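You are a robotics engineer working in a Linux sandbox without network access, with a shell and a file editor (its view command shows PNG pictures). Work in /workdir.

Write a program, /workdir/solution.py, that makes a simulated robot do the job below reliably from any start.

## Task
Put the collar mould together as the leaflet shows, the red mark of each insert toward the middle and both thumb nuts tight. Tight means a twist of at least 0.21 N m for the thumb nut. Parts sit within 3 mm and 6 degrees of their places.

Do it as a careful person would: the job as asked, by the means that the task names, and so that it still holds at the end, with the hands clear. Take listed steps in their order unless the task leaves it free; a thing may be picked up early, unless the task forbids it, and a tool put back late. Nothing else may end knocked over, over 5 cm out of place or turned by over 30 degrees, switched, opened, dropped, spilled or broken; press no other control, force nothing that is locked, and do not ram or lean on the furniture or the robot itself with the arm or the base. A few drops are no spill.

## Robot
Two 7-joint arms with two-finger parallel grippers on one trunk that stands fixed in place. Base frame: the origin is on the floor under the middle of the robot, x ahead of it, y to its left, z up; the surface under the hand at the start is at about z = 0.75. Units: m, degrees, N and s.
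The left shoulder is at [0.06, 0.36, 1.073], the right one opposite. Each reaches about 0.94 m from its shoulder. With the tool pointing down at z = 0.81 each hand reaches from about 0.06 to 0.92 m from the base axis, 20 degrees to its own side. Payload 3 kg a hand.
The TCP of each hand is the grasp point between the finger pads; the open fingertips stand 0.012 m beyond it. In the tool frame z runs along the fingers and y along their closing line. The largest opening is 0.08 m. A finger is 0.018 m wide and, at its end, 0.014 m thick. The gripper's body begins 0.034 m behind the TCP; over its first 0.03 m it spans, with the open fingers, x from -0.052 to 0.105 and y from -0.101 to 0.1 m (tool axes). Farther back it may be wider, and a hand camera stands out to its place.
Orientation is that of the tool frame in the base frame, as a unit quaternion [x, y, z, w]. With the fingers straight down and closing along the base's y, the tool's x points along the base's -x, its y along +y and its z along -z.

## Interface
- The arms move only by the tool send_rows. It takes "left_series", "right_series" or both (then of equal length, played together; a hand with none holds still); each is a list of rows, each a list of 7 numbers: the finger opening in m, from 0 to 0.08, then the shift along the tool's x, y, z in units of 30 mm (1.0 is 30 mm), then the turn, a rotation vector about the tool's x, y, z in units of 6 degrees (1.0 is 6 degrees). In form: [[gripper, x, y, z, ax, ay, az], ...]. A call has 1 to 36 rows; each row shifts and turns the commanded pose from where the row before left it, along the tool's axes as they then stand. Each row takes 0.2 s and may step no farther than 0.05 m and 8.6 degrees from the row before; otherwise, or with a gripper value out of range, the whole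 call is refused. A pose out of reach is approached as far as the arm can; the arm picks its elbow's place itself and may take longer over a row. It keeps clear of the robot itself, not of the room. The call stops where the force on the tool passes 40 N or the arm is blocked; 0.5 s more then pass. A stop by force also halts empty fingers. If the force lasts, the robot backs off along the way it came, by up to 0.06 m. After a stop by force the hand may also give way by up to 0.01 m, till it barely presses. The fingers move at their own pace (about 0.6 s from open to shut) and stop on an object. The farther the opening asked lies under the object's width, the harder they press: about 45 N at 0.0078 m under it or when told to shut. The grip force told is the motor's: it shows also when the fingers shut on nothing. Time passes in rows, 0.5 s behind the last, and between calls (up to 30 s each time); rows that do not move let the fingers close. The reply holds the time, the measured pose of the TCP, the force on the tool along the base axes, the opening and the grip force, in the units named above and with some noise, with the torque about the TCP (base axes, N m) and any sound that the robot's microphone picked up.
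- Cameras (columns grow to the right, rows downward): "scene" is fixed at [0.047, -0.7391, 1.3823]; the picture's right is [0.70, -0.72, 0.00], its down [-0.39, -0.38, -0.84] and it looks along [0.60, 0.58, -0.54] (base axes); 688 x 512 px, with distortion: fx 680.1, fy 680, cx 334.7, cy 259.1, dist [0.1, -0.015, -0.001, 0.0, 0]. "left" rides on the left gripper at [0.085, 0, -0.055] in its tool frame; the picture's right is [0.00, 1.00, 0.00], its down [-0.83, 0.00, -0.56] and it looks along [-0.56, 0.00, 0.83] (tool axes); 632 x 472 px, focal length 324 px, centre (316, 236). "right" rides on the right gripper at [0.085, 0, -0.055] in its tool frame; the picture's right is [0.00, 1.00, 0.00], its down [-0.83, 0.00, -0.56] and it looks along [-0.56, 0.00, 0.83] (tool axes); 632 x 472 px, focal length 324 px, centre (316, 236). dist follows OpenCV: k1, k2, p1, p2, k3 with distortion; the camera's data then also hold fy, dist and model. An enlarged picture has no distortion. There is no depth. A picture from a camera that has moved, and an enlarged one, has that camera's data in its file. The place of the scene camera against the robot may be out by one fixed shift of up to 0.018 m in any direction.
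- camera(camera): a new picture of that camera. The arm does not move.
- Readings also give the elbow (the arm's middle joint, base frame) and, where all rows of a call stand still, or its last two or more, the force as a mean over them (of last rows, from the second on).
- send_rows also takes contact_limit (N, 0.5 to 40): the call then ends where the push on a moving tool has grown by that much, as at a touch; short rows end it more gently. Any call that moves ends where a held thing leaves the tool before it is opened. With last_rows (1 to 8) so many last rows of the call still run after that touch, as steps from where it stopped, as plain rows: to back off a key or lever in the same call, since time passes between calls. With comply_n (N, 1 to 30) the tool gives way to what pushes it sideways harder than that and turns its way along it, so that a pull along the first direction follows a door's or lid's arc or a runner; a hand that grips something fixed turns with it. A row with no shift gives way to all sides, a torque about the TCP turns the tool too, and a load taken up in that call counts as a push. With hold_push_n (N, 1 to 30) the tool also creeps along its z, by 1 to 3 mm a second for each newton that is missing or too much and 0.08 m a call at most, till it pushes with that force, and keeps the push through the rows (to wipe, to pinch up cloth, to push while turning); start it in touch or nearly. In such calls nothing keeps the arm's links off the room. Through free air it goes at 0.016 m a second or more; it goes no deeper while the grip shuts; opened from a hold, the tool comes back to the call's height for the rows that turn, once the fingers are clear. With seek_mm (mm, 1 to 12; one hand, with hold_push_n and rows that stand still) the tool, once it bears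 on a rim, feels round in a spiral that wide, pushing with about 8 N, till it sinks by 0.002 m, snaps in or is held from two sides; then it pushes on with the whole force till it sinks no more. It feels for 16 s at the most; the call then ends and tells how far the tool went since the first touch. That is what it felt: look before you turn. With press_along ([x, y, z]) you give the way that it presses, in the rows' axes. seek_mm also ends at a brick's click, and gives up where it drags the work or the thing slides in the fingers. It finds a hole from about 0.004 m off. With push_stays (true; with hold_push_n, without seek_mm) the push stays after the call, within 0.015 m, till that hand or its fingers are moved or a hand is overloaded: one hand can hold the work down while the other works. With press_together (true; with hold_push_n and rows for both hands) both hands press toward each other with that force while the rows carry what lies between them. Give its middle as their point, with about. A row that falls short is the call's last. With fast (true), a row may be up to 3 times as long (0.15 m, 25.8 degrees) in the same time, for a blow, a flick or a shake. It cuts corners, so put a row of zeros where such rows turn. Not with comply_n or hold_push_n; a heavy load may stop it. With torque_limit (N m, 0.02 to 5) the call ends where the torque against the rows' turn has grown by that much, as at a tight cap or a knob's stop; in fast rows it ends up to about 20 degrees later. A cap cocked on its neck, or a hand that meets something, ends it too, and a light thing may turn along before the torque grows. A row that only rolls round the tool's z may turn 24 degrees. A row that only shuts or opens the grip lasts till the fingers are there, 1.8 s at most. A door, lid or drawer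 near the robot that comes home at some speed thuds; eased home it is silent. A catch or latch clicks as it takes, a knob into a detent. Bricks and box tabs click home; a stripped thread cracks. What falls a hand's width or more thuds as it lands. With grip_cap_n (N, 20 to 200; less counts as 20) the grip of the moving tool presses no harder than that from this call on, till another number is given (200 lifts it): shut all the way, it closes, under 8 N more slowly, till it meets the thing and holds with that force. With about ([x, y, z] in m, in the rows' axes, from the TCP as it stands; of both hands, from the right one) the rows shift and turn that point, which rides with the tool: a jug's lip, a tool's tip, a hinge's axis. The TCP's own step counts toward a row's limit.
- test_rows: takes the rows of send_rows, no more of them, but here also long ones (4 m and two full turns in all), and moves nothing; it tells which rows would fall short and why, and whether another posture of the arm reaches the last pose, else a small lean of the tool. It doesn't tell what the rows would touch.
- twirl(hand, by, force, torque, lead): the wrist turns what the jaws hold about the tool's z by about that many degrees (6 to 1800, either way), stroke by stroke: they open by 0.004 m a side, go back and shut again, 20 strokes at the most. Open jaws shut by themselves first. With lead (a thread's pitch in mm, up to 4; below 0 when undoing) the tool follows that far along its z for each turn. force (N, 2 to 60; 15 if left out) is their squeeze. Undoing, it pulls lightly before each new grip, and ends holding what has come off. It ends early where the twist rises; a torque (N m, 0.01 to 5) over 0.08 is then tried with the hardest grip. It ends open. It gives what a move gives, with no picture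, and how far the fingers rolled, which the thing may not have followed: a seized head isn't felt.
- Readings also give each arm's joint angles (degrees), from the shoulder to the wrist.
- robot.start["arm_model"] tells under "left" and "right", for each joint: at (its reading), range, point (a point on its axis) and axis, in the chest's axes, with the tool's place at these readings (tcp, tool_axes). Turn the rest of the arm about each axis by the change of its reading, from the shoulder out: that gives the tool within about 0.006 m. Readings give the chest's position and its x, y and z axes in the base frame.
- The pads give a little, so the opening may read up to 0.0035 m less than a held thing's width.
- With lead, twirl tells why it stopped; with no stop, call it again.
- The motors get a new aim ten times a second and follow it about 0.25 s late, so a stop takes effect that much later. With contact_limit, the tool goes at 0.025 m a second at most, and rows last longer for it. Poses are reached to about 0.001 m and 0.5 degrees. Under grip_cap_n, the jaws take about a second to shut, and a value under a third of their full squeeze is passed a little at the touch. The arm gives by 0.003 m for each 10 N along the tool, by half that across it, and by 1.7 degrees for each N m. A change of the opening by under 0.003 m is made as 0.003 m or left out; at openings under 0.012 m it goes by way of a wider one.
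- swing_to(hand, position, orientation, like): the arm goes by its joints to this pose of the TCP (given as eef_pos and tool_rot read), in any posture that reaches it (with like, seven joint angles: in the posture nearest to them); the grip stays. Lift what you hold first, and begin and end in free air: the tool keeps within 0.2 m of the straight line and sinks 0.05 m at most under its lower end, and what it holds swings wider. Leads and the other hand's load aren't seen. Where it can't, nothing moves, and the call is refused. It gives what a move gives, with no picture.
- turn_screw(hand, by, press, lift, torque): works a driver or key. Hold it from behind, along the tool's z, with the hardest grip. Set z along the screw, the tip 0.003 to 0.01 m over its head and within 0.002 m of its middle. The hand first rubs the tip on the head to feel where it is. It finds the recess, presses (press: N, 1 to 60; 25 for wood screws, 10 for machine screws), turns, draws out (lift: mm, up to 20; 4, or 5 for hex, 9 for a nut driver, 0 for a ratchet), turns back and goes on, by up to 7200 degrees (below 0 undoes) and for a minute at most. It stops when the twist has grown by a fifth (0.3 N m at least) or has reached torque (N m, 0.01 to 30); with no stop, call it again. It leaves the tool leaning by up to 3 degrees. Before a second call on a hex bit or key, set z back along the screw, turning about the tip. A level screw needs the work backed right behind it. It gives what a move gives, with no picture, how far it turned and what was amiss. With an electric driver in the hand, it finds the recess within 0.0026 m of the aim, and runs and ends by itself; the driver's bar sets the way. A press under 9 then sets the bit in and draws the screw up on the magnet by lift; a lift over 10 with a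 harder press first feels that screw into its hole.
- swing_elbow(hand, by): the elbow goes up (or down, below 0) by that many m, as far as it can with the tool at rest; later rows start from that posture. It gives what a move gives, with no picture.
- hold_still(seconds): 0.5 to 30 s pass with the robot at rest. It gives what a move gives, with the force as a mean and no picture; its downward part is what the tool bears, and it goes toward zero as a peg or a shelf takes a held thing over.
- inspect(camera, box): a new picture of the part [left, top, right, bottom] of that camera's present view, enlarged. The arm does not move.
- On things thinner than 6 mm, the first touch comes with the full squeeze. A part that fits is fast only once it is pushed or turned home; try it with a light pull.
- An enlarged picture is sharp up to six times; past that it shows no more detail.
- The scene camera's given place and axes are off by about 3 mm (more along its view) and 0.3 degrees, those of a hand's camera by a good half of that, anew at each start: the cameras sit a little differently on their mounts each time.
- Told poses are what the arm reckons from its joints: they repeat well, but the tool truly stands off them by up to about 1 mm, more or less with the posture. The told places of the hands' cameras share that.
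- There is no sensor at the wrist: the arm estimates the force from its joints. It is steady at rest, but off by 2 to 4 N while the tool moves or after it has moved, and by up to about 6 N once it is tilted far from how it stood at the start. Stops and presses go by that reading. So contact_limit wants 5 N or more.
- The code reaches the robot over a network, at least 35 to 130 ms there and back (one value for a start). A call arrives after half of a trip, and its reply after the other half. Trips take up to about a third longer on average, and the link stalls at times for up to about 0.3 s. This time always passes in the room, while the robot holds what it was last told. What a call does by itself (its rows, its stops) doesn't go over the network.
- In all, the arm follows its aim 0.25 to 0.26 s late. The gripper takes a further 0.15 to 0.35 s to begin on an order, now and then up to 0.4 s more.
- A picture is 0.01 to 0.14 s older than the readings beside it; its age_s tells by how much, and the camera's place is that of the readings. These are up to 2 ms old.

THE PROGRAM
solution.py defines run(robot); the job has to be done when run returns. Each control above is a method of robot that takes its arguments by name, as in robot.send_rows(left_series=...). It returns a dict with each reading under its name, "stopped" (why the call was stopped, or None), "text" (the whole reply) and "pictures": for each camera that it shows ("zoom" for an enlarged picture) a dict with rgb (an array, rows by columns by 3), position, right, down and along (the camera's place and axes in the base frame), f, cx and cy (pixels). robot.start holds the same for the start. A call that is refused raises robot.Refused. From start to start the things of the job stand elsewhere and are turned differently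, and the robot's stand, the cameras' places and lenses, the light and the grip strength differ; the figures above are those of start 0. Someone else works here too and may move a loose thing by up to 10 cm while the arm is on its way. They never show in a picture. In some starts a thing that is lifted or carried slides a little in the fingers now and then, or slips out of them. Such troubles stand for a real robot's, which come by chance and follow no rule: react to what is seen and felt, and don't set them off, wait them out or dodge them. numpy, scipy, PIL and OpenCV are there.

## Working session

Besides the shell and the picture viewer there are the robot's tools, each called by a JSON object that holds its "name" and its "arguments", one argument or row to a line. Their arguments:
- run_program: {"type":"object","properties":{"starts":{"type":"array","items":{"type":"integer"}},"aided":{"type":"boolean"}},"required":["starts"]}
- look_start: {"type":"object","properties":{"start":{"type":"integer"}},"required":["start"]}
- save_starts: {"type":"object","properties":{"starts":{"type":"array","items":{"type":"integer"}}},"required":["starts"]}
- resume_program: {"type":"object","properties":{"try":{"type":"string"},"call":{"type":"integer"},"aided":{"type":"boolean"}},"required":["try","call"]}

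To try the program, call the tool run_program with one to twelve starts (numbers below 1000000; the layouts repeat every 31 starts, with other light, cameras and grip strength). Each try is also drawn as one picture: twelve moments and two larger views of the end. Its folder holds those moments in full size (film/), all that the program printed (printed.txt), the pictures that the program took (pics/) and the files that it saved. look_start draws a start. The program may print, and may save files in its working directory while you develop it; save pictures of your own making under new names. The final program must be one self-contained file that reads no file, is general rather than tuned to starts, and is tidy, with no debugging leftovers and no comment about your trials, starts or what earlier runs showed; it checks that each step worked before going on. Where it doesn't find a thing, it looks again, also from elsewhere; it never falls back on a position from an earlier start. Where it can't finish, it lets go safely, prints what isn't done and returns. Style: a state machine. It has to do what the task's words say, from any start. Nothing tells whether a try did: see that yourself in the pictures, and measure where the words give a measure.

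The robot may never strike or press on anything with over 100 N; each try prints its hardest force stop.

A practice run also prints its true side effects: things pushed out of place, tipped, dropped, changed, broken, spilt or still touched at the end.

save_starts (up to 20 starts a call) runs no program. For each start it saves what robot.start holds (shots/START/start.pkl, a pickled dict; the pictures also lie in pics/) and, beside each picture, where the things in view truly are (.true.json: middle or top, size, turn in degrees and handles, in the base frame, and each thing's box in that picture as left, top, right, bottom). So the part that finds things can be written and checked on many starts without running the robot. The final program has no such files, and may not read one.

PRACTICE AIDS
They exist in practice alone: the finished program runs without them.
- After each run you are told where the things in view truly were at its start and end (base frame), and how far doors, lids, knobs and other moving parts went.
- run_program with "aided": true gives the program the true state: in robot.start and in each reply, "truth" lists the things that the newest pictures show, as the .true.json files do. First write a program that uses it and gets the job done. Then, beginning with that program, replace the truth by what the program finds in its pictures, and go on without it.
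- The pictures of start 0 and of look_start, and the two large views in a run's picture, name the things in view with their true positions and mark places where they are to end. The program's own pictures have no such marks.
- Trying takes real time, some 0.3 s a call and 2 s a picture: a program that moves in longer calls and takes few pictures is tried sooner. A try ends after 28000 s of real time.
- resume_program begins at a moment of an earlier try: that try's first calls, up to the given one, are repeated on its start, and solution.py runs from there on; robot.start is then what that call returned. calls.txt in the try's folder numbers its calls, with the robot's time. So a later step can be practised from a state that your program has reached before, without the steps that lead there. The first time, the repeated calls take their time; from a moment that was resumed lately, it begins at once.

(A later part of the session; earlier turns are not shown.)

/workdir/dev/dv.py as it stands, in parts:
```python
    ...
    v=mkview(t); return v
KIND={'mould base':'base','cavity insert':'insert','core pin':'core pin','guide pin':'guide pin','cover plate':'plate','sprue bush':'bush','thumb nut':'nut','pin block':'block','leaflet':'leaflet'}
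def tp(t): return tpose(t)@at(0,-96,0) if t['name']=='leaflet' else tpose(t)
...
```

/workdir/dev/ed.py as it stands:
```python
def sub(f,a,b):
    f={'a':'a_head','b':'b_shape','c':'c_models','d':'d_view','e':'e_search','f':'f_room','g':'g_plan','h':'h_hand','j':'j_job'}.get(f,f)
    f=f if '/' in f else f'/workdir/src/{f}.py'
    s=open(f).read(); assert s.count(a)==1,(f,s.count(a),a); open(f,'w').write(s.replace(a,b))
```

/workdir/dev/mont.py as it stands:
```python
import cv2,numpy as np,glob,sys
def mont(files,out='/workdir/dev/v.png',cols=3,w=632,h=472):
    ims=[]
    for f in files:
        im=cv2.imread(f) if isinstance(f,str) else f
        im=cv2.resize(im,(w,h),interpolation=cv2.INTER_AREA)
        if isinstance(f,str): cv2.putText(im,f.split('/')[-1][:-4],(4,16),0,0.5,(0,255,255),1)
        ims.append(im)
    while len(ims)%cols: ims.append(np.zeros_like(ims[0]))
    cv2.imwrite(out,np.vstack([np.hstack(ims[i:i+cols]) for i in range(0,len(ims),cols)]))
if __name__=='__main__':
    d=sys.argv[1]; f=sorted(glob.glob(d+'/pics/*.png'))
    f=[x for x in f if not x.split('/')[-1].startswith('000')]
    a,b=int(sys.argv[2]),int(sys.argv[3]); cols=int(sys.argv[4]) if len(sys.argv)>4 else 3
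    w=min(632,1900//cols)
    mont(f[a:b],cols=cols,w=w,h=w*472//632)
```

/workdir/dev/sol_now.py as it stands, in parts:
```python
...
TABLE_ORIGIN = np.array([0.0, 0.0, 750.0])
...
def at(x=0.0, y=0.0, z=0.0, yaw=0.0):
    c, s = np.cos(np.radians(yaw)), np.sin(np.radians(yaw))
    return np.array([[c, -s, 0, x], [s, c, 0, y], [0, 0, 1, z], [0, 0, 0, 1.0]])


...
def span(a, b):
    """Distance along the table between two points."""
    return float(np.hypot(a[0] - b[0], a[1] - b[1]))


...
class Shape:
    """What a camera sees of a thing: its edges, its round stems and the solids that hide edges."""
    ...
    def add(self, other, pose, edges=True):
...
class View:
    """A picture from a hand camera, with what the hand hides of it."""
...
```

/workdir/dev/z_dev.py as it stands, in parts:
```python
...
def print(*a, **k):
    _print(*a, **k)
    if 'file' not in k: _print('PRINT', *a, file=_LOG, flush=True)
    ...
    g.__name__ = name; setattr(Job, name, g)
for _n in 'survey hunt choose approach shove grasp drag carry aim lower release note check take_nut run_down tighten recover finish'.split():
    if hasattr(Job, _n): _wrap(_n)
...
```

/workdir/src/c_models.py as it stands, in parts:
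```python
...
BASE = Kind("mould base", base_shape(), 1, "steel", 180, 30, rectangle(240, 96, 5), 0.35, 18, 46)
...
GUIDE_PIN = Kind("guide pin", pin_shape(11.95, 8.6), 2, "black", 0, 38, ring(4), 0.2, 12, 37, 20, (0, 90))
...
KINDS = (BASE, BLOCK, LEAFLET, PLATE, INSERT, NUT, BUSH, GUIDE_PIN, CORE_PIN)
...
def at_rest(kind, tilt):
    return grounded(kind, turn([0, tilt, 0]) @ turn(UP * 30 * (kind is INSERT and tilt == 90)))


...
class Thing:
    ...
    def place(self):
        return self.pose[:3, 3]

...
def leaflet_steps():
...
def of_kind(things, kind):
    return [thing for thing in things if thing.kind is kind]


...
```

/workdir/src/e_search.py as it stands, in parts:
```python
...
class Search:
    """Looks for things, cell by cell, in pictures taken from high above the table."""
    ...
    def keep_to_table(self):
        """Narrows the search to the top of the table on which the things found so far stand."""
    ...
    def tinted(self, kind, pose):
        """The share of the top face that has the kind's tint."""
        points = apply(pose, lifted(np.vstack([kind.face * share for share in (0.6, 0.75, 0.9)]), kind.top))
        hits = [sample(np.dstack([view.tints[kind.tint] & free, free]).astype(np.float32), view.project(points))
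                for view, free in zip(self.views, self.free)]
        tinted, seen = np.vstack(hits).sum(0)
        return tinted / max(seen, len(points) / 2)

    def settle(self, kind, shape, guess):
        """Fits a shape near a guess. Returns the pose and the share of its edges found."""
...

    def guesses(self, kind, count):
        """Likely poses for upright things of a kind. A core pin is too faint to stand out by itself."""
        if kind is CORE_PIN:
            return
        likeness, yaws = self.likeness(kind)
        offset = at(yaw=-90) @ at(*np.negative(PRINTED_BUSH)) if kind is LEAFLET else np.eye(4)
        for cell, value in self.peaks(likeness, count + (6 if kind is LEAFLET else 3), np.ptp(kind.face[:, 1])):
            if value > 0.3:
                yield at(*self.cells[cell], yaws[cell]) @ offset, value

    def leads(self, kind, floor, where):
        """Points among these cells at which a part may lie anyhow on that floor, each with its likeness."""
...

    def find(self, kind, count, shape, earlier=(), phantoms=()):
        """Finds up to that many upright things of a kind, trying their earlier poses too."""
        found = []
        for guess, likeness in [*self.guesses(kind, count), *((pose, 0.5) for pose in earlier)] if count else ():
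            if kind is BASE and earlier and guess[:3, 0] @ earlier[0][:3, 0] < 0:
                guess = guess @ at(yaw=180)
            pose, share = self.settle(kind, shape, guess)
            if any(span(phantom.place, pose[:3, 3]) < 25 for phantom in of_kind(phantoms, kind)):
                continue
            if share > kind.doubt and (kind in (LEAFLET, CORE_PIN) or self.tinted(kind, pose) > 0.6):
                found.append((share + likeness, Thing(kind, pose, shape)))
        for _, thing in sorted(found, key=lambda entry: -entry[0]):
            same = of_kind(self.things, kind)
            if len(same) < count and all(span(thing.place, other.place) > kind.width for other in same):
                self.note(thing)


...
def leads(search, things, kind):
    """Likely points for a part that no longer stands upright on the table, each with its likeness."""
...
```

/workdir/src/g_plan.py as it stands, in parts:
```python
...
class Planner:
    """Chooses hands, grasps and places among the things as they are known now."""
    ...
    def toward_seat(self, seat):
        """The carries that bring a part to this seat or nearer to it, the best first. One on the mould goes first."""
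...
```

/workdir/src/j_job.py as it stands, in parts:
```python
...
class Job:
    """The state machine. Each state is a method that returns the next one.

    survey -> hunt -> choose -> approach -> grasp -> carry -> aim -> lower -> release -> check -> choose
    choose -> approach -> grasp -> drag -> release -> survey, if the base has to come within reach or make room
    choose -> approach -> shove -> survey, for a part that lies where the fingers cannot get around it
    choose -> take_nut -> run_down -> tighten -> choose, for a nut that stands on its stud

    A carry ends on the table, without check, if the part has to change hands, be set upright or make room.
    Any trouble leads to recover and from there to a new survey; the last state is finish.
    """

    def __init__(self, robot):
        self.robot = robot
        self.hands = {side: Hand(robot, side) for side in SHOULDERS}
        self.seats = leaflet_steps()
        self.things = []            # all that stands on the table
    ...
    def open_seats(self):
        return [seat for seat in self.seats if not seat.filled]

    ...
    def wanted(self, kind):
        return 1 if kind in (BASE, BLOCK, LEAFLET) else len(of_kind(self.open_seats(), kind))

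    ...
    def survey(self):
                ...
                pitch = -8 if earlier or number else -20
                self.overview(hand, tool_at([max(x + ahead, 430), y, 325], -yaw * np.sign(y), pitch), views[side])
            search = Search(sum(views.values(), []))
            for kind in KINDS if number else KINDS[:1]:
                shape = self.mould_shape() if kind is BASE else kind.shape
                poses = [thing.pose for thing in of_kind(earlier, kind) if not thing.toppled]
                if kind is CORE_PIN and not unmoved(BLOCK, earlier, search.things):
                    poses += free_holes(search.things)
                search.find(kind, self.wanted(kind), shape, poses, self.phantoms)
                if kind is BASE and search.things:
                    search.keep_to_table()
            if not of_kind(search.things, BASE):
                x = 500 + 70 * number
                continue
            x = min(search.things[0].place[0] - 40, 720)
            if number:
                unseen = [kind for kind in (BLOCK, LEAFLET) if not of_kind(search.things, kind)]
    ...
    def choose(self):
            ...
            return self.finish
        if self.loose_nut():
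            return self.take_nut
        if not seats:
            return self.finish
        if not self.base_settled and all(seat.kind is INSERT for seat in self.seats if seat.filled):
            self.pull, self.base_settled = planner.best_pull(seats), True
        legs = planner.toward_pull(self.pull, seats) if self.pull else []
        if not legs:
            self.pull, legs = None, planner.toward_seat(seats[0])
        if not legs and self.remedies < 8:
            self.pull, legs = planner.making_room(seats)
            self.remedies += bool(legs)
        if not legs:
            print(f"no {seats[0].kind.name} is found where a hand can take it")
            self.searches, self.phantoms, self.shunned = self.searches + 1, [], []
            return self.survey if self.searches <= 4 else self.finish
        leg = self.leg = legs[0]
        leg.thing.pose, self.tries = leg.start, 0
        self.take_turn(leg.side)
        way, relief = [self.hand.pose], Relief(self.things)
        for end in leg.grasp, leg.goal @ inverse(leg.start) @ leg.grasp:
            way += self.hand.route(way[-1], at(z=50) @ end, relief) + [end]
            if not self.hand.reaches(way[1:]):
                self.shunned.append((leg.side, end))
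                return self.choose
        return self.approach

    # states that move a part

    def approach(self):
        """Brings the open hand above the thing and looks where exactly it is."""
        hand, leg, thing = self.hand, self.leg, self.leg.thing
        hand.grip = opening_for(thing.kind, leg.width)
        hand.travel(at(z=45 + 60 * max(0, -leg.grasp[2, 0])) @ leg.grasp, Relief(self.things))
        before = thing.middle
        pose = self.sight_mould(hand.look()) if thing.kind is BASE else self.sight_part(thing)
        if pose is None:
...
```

View /workdir/dev/v.png

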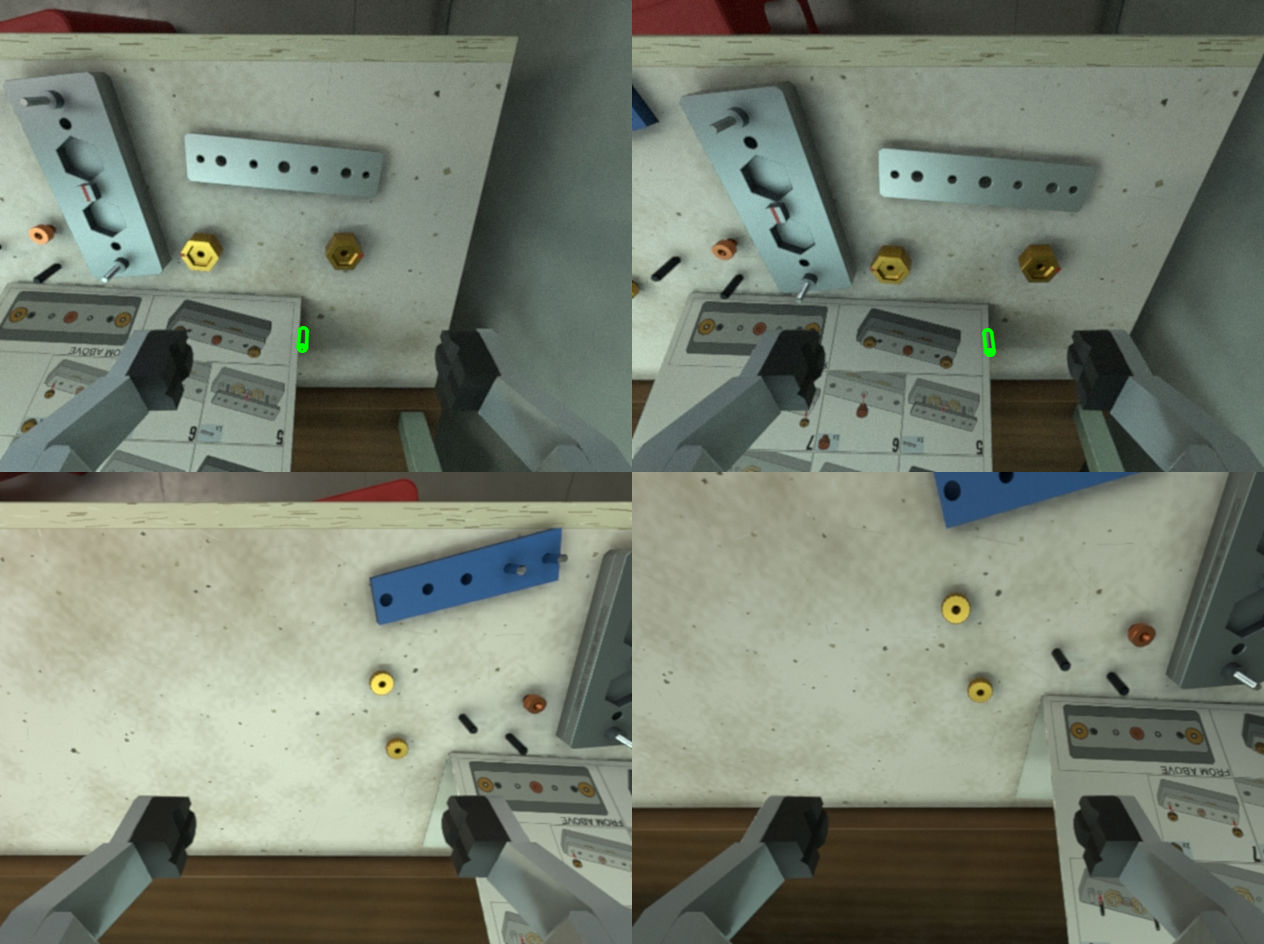

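```bash
cd /workdir/dev && cat > t70.py <<'E'
from dv import *
from multiprocessing import Pool
def one(d):
    S=pickle.load(open(d+'sh.pkl','rb')); out=[]
    groups=[];cur=[]
    for i,s in enumerate(S):
        if s[0]=='survey':
            if i in (1,3) : continue
            cur.append(i)
        elif cur: groups.append(cur); cur=[]
    for g in groups[:2]:
        V=[]
        for i in g[:6]:
            mt=[s[4] for s in S if s[4] is not None and np.sign(s[2][1,3])==np.sign(S[i][2][1,3]) and s[0]=='survey']
            V.append(View(*S[i][1:4], S[i][4] if S[i][4] is not None else (mt[0] if mt else None)))
        T={tuple(t['centre']) for i in g for t in S[i][5] if t['name']=='guide pin'}
        T=[np.array(t)*1000-TABLE_ORIGIN for t in T]
        s=Search(V)
        for k in KINDS[:7]:
            s.find(k,k.count,k.shape)
            if k is BASE and s.things: s.keep_to_table()
        for guess,like in s.guesses(GUIDE_PIN,2):
            pose,share=s.settle(GUIDE_PIN,GUIDE_PIN.shape,guess); ti=s.tinted(GUIDE_PIN,pose)
            dist=min([span(t,pose[:3,3])+100*(abs(t[2]-20)>2) for t in T]+[999])
            if share>0.15 and ti>0.5: out.append((d.split('/')[-2],g[0],round(dist),round(share,2),round(float(like),2),round(float(ti),2),pose[:2,3].round()))
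    return out
ds=sorted(glob.glob('/workdir/runs/04[246]*/'))
with Pool(2) as p: R=sum(p.map(one,ds),[])
tr=np.array([r[3:6] for r in R if r[2]<6]); print(len(tr),np.percentile(tr,[0,2,5,20,50],axis=0))
for r in R:
    if r[2]>=6 and r[3]>0.2 and r[5]>0.6: print(r)
E
time python t70.py
```

```text
115 [[0.29 0.46 0.58]
 [0.35 0.69 0.67]
 [0.37 0.74 0.74]
 [0.44 0.78 0.81]
 [0.57 0.82 0.92]]
('042_start109', 0, 466, 0.21, 0.42, 0.79, array([ 589., -614.]))
('042_start110', 0, 461, 0.29, 0.49, 0.74, array([821., 289.]))
('042_start110', 38, 598, 0.24, 0.59, 1.0, array([487., 324.]))
('042_start114', 14, 485, 0.28, 0.6, 1.0, array([687., 254.]))
('042_start123', 0, 478, 0.23, 0.47, 0.91, array([806., 192.]))
('042_start123', 54, 483, 0.39, 0.62, 1.0, array([434., 388.]))
('042_start123', 54, 295, 0.33, 0.6, 1.0, array([434., 182.]))
('042_start123', 54, 463, 0.3, 0.6, 1.0, array([435., 367.]))
('042_start72', 9, 418, 0.38, 0.57, 1.0, array([963., 305.]))
('042_start72', 9, 681, 0.27, 0.52, 0.8, array([615., 553.]))
('042_start72', 9, 407, 0.26, 0.5, 0.73, array([929., 304.]))
('044_start128', 0, 336, 0.24, 0.48, 1.0, array([807., 149.]))
('044_start131', 0, 191, 0.32, 0.49, 1.0, array([821., 280.]))
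('044_start131', 16, 373, 0.23, 0.46, 1.0, array([ 488., -608.]))
('044_start133', 9, 535, 0.29, 0.52, 0.96, array([883., 341.]))
('044_start135', 0, 528, 0.28, 0.52, 0.7, array([ 587., -608.]))
('044_start135', 9, 375, 0.22, 0.56, 0.99, array([925., 310.]))
('044_start137', 0, 675, 0.21, 0.47, 1.0, array([886., 294.]))
('044_start137', 9, 681, 0.27, 0.55, 1.0, array([905., 297.]))
('044_start139', 0, 362, 0.27, 0.46, 1.0, array([831., 272.]))
('044_start139', 65, 383, 0.22, 0.51, 1.0, array([823., 278.]))
('044_start139', 65, 370, 0.3, 0.47, 1.0, array([806., 273.]))
('044_start139', 65, 581, 0.23, 0.45, 1.0, array([471., 501.]))
('044_start139', 65, 358, 0.23, 0.42, 0.83, array([783., 272.]))
('046_start135', 9, 397, 0.29, 0.5, 0.89, array([948., 317.]))
('046_start200', 0, 478, 0.26, 0.67, 1.0, array([830., 195.]))
('046_start200', 0, 481, 0.28, 0.59, 1.0, array([849., 196.]))
('046_start200', 0, 483, 0.23, 0.52, 1.0, array([865., 196.]))
('046_start201', 0, 356, 0.22, 0.51, 0.94, array([798., 275.]))
('046_start201', 0, 364, 0.27, 0.48, 0.88, array([834., 273.]))
('046_start201', 0, 353, 0.22, 0.47, 0.82, array([781., 275.]))
('046_start201', 40, 680, 0.23, 0.53, 0.88, array([1027.,  441.]))
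('046_start201', 40, 436, 0.33, 0.5, 0.84, array([835., 272.]))
('046_start202', 13, 488, 0.38, 0.6, 1.0, array([ 587., -636.]))
('046_start202', 13, 475, 0.32, 0.56, 1.0, array([ 587., -622.]))
('046_start203', 0, 460, 0.32, 0.43, 0.95, array([821., 289.]))
('046_start203', 14, 622, 0.23, 0.5, 1.0, array([487., 318.]))
('046_start203', 14, 454, 0.24, 0.5, 1.0, array([888., 285.]))
('046_start203', 14, 603, 0.21, 0.49, 1.0, array([489., 298.]))
('046_start208', 0, 438, 0.27, 0.51, 0.97, array([978., 309.]))
('046_start208', 9, 415, 0.25, 0.42, 1.0, array([952., 304.]))
real	4m43.841s
user	8m36.950s
sys	0m6.360s
```

```bash
cd /workdir/dev && python - <<'E'
from ed import sub
sub('e', '''    def guesses(self, kind, count):
        """Likely poses for upright things of a kind. A core pin is too faint to stand out by itself."""
''', '''    def guesses(self, kind, count, wary):
        """Likely poses for upright things of a kind.

        A core pin is too faint to stand out by itself. A shadow looks much like a guide pin, so a wary search asks more.
        """
''')
sub('e', '''            if value > 0.3:
                yield at(*self.cells[cell], yaws[cell]) @ offset, value
''', '''            if value > (0.65 if wary and kind is GUIDE_PIN else 0.3):
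                yield at(*self.cells[cell], yaws[cell]) @ offset, value
''')
sub('e', '''    def find(self, kind, count, shape, earlier=(), phantoms=()):
        """Finds up to that many upright things of a kind, trying their earlier poses too."""
        found = []
        for guess, likeness in [*self.guesses(kind, count), *((pose, 0.5) for pose in earlier)] if count else ():
''', '''    def find(self, kind, count, shape, earlier=(), phantoms=(), wary=False):
        """Finds up to that many upright things of a kind, trying their earlier poses too."""
        found = []
        for guess, likeness in [*self.guesses(kind, count, wary), *((pose, 0.5) for pose in earlier)] if count else ():
''')
sub('j', '''search.find(kind, self.wanted(kind), shape, poses, self.phantoms)''', '''search.find(kind, self.wanted(kind), shape, poses, self.phantoms, wary=bool(earlier))''')
sub('j', '''        if not legs:
            print(f"no {seats[0].kind.name} is found where a hand can take it")
            self.searches, self.phantoms, self.shunned = self.searches + 1, [], []
            return self.survey if self.searches <= 4 else self.finish
''', '''        if not legs:
            return self.doubt
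''')
sub('j', '''    # states that move a part
''', '''    def doubt(self):
        """With no part to take, mistrusts those that were only seen from afar or, if there are none, starts afresh."""
        kind = self.open_seats()[0].kind
        print(f"no {kind.name} is found where a hand can take it")
        unsure = [thing for thing in of_kind(self.things, kind) if not thing.sure]
        self.phantoms += unsure
        if not unsure:
            self.searches, self.phantoms, self.shunned = self.searches + 1, [], []
        return self.survey if self.searches <= 4 else self.finish

    # states that move a part
''')
sub('j', '''    choose -> take_nut -> run_down -> tighten -> choose, for a nut that stands on its stud
''', '''    choose -> take_nut -> run_down -> tighten -> choose, for a nut that stands on its stud
    choose -> doubt -> survey, if no part can be taken
''')
E
sed -i "s/'survey hunt choose approach/'survey hunt choose doubt approach/" z_dev.py
awk 'length>120 {print FILENAME": "FNR": "length}' ../src/*.py; cat x10.py; cat exp.sh
```

```text
../src/e_search.py: 116: 121

# ---- parts let fall right beside the base
_RNG = np.random.default_rng(); _SEEN = set(); _P = {INSERT: .12, CORE_PIN: .2, GUIDE_PIN: .25, PLATE: 0, BUSH: .7, NUT: .5}
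_carry = Job.carry
def _cr(self):
    leg, kind, hand = self.leg, self.leg.thing.kind, self.hand
    if not leg.seat or id(leg.seat) in _SEEN or leg.thing.toppled: return _carry(self)
    _SEEN.add(id(leg.seat))
    if _RNG.random() > _P[kind]: return _carry(self)
    _T['state'] = 'carry'; r = kind.width / 2 + _RNG.uniform(1, 7); sg = _RNG.choice([-1, 1])
    p = (_RNG.uniform(-110, 110), sg * (48 + r), 0) if _RNG.random() < .7 else (sg * (120 + r), _RNG.uniform(-40, 40), 0)
    goal = at(*(apply(self.base.pose, p) - leg.goal[:3, 3] * [1, 1, 0]) + UP * (22 - leg.goal[2, 3])) @ leg.goal
    tool = goal @ inverse(self.hold); rel = Relief(self.others(leg.thing))
    while not np.isfinite(rel.crowding(tool[None], self.hand.opening + 8)[0]) and tool[2, 3] < 130: tool = at(z=3) @ tool
    if not np.isfinite(strain(hand.side, tool)): return _carry(self)
    hand.travel(tool, rel, apply(self.hold, rim_of(kind))); hand.move(tool, step=10)
    hand.set_grip(hand.opening + 7); hand.set_grip(0.0)
    _log('DROP', kind.name, 'tool in base', apply(inverse(self.base.pose), hand.pose[:3, 3])); _print('DROP', kind.name)
    raise Trouble('slip')
_cr.__name__ = 'carry'; Job.carry = _cr
_mr = Planner.making_room
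def _m(self, seats):
    r = _mr(self, seats); _print('ROOM', r[0] and r[0].handle, r[1] and r[1][0].thing.kind.name); _log('PRINT ROOM', r[0] and r[0].handle, r[1] and r[1][0].thing.kind.name); return r
Planner.making_room = _m
def _nut(self):
    self.loose_nut().tight = True; return self.choose
_nut.__name__ = 'take_nut'; Job.take_nut = _nut
_choose = Job.choose
def _c(self):
    r = _choose(self)
    return self.finish if self.searches > 3 or _T['t'] > 2200 or self.setbacks > 13 else r
_c.__name__ = 'choose'; Job.choose = _c
_hunt = Job.hunt
def _h(self):
    if _T['state'] == 'survey':
        for kind in self.missing():
            seen = {tuple(t['centre']): t for s in _SH[-6:] for t in s[5] if t['name'] == kind.name}
            for c, t in seen.items(): _log('  TRUE', kind.name, np.array(c) * 1000 - TABLE_ORIGIN, 'in base', apply(inverse(self.base.pose), np.array(c) * 1000 - TABLE_ORIGIN), 'tilt', t['tilt'])
    return _hunt(self)
_h.__name__ = 'hunt'; Job.hunt = _h
#!/bin/bash
cd /workdir; cat src/[a-z]_*.py dev/z_dev.py "$1" > solution.py; python -m py_compile solution.py
```

```bash
cd /workdir/dev && python - <<'E'
from ed import sub
sub('e', "A core pin is too faint to stand out by itself. A shadow looks much like a guide pin, so a wary search asks more.", "A core pin is too faint to stand out by itself. A shadow looks like a guide pin, so a wary search asks more.")
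E
cat x8.py; python - <<'E'
from dv import *
S=pickle.load(open('/workdir/runs/046_start201/sh.pkl','rb'))
V=[View(*S[i][1:5]) for i in range(40,44)]
s=Search(V)
ms=Shape().add(BASE.shape,np.eye(4))
for seat in leaflet_steps()[:5]: ms.add(seat.kind.shape,seat.offset)
for k,n in zip(KINDS,(1,1,1,1,0,2,1,1,0)):
    s.find(k,n,ms if k is BASE else k.shape,wary=True)
    if k is BASE: s.keep_to_table()
print([(t.kind.name,t.place[:2].round()) for t in s.things])
print(sorted([(round(float(v),2),tuple(p.round())) for v,p in leads(s,s.things,GUIDE_PIN)],reverse=True))
room=np.array([[450,-270],[750,370.]])
for b in (-29,61):
    pin=Thing(GUIDE_PIN,at(689,-30,0,b)@at_rest(GUIDE_PIN,90),GUIDE_PIN.shape,True)
    pl=Planner(s.things+[pin],room); seats=leaflet_steps()
    L=pl.toward_seat(seats[5]); print(b,[(round(l.cost,1),l.side,bool(l.seat)) for l in L[:3]])
E
```

```text
# ---- emulated slips
_RNG = np.random.default_rng(); _ARM = {}; _SEEN = set(); _P = {INSERT: .1, CORE_PIN: .1, GUIDE_PIN: .15, PLATE: .9, BUSH: .8, NUT: .6}
_grasp = Job.grasp
def _g(self):
    r = _grasp(self); _ARM.clear(); leg = self.leg
    if leg.seat and id(leg.seat) not in _SEEN:
        _SEEN.add(id(leg.seat))
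        if _RNG.random() < _P[leg.thing.kind]: _ARM['phase'] = _RNG.choice(['end', 'aim', 'low', 'mid'], p=[.55, .2, .05, .2])
    return r
_g.__name__ = 'grasp'; Job.grasp = _g
_send = Hand.send
def _s(self, rows, **options):
    phase, state = _ARM.get('phase'), _T['state']; _T['nth'] = _T.get('nth', 0) + 1; k = None
    if phase and _T['job'].hold is not None:
        total = self.pose[:3, :3] @ np.sum([r[1:4] for r in rows], 0) * 30
        if state == 'carry' and phase in ('end', 'mid') and len(rows) > 4 and np.hypot(*total[:2]) > 50:
            k = max(0, len(rows) - int(_RNG.integers(1, 5))) if phase == 'end' else int(_RNG.integers(0, len(rows)))
        elif state == 'lower' and phase != 'low': k, rows = 0, [self.row()]
        elif state == 'lower' and _T['nth'] == 2: k, rows = 0, [self.row()]
    if k is None: return _send(self, rows, **options)
    _ARM.clear(); wide = min(self.opening + 7, 80) / 1000
    rows = [list(r) for r in (rows + [self.row()] * 4)[:k + 4]]
    for r in rows[k:]: r[0] = wide
    _send(self, rows); _send(self, [self.row()])
    kind = _T['job'].leg.thing.kind
    _log('DROP', kind.name, phase, 'tool in base', apply(inverse(_T['job'].base.pose), self.pose[:3, 3])); _print('DROP', kind.name, phase)
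    raise Trouble('slip')
Hand.send = _s
def _nut(self):
    self.loose_nut().tight = True; return self.choose
_nut.__name__ = 'take_nut'; Job.take_nut = _nut
_choose = Job.choose
def _c(self):
    r = _choose(self)
    return self.finish if self.searches > 3 or _T['t'] > 2200 or self.setbacks > 13 else r
_c.__name__ = 'choose'; Job.choose = _c
_hunt = Job.hunt
def _h(self):
    if _T['state'] == 'survey':
        for kind in self.missing():
            seen = {tuple(t['centre']): t for s in _SH[-6:] for t in s[5] if t['name'] == kind.name}
            for c, t in seen.items(): _log('  TRUE', kind.name, np.array(c) * 1000 - TABLE_ORIGIN, 'in base', apply(inverse(self.base.pose), np.array(c) * 1000 - TABLE_ORIGIN), 'tilt', t['tilt'])
    return _hunt(self)
_h.__name__ = 'hunt'; Job.hunt = _h
[('mould base', array([599.,  31.])), ('pin block', array([ 511., -182.])), ('leaflet', array([759.,  57.])), ('cover plate', array([575., 253.])), ('thumb nut', array([ 633., -261.])), ('thumb nut', array([ 731., -230.])), ('sprue bush', array([661., -62.]))]
[(0.86, (np.float64(686.0), np.float64(-30.0), np.float64(6.0))), (0.62, (np.float64(849.0), np.float64(277.0), np.float64(6.0))), (0.45, (np.float64(786.0), np.float64(207.0), np.float64(36.0))), (0.44, (np.float64(603.0), np.float64(44.0), np.float64(36.0))), (0.44, (np.float64(539.0), np.float64(37.0), np.float64(48.0))), (0.42, (np.float64(772.0), np.float64(127.0), np.float64(23.0))), (0.42, (np.float64(523.0), np.float64(33.0), np.float64(60.0))), (0.41, (np.float64(539.0), np.float64(40.0), np.float64(36.0))), (0.41, (np.float64(444.0), np.float64(449.0), np.float64(6.0))), (0.4, (np.float64(650.0), np.float64(43.0), np.float64(48.0))), (0.4, (np.float64(492.0), np.float64(-90.0), np.float64(23.0))), (0.39, (np.float64(780.0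), np.float64(98.0), np.float64(36.0))), (0.39, (np.float64(444.0), np.float64(-583.0), np.float64(6.0))), (0.37, (np.float64(502.0), np.float64(12.0), np.float64(48.0))), (0.36, (np.float64(764.0), np.float64(19.0), np.float64(23.0))), (0.36, (np.float64(529.0), np.float64(-274.0), np.float64(23.0))), (0.35, (np.float64(576.0), np.float64(42.0), np.float64(48.0))), (0.27, (np.float64(782.0), np.float64(-127.0), np.float64(60.0))), (0.23, (np.float64(639.0), np.float64(40.0), np.float64(60.0))), (0.22, (np.float64(789.0), np.float64(17.0), np.float64(60.0)))]
-29 []
61 [(np.float64(11.2), 'left', False), (np.float64(11.7), 'left', False), (np.float64(11.7), 'left', False)]
```

```bash
cd /workdir && sed -e 's/_P = {INSERT: .1, CORE_PIN: .1, GUIDE_PIN: .15, PLATE: .9, BUSH: .8, NUT: .6}/_P = {INSERT: .2, CORE_PIN: .3, GUIDE_PIN: .45, PLATE: .2, BUSH: .4, NUT: .3}/' -e 's/p=\[.55, .2, .05, .2\]/p=[.3, .1, .0, .6]/' dev/x8.py > dev/x15.py && dev/exp.sh dev/x15.py && tail -42 solution.py | head -12
```

```text
_grasp = Job.grasp
def _g(self):
    r = _grasp(self); _ARM.clear(); leg = self.leg
    if leg.seat and id(leg.seat) not in _SEEN:
        _SEEN.add(id(leg.seat))
        if _RNG.random() < _P[leg.thing.kind]: _ARM['phase'] = _RNG.choice(['end', 'aim', 'low', 'mid'], p=[.3, .1, .0, .6])
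    return r
_g.__name__ = 'grasp'; Job.grasp = _g
_send = Hand.send
def _s(self, rows, **options):
    phase, state = _ARM.get('phase'), _T['state']; _T['nth'] = _T.get('nth', 0) + 1; k = None
    if phase and _T['job'].hold is not None:
```

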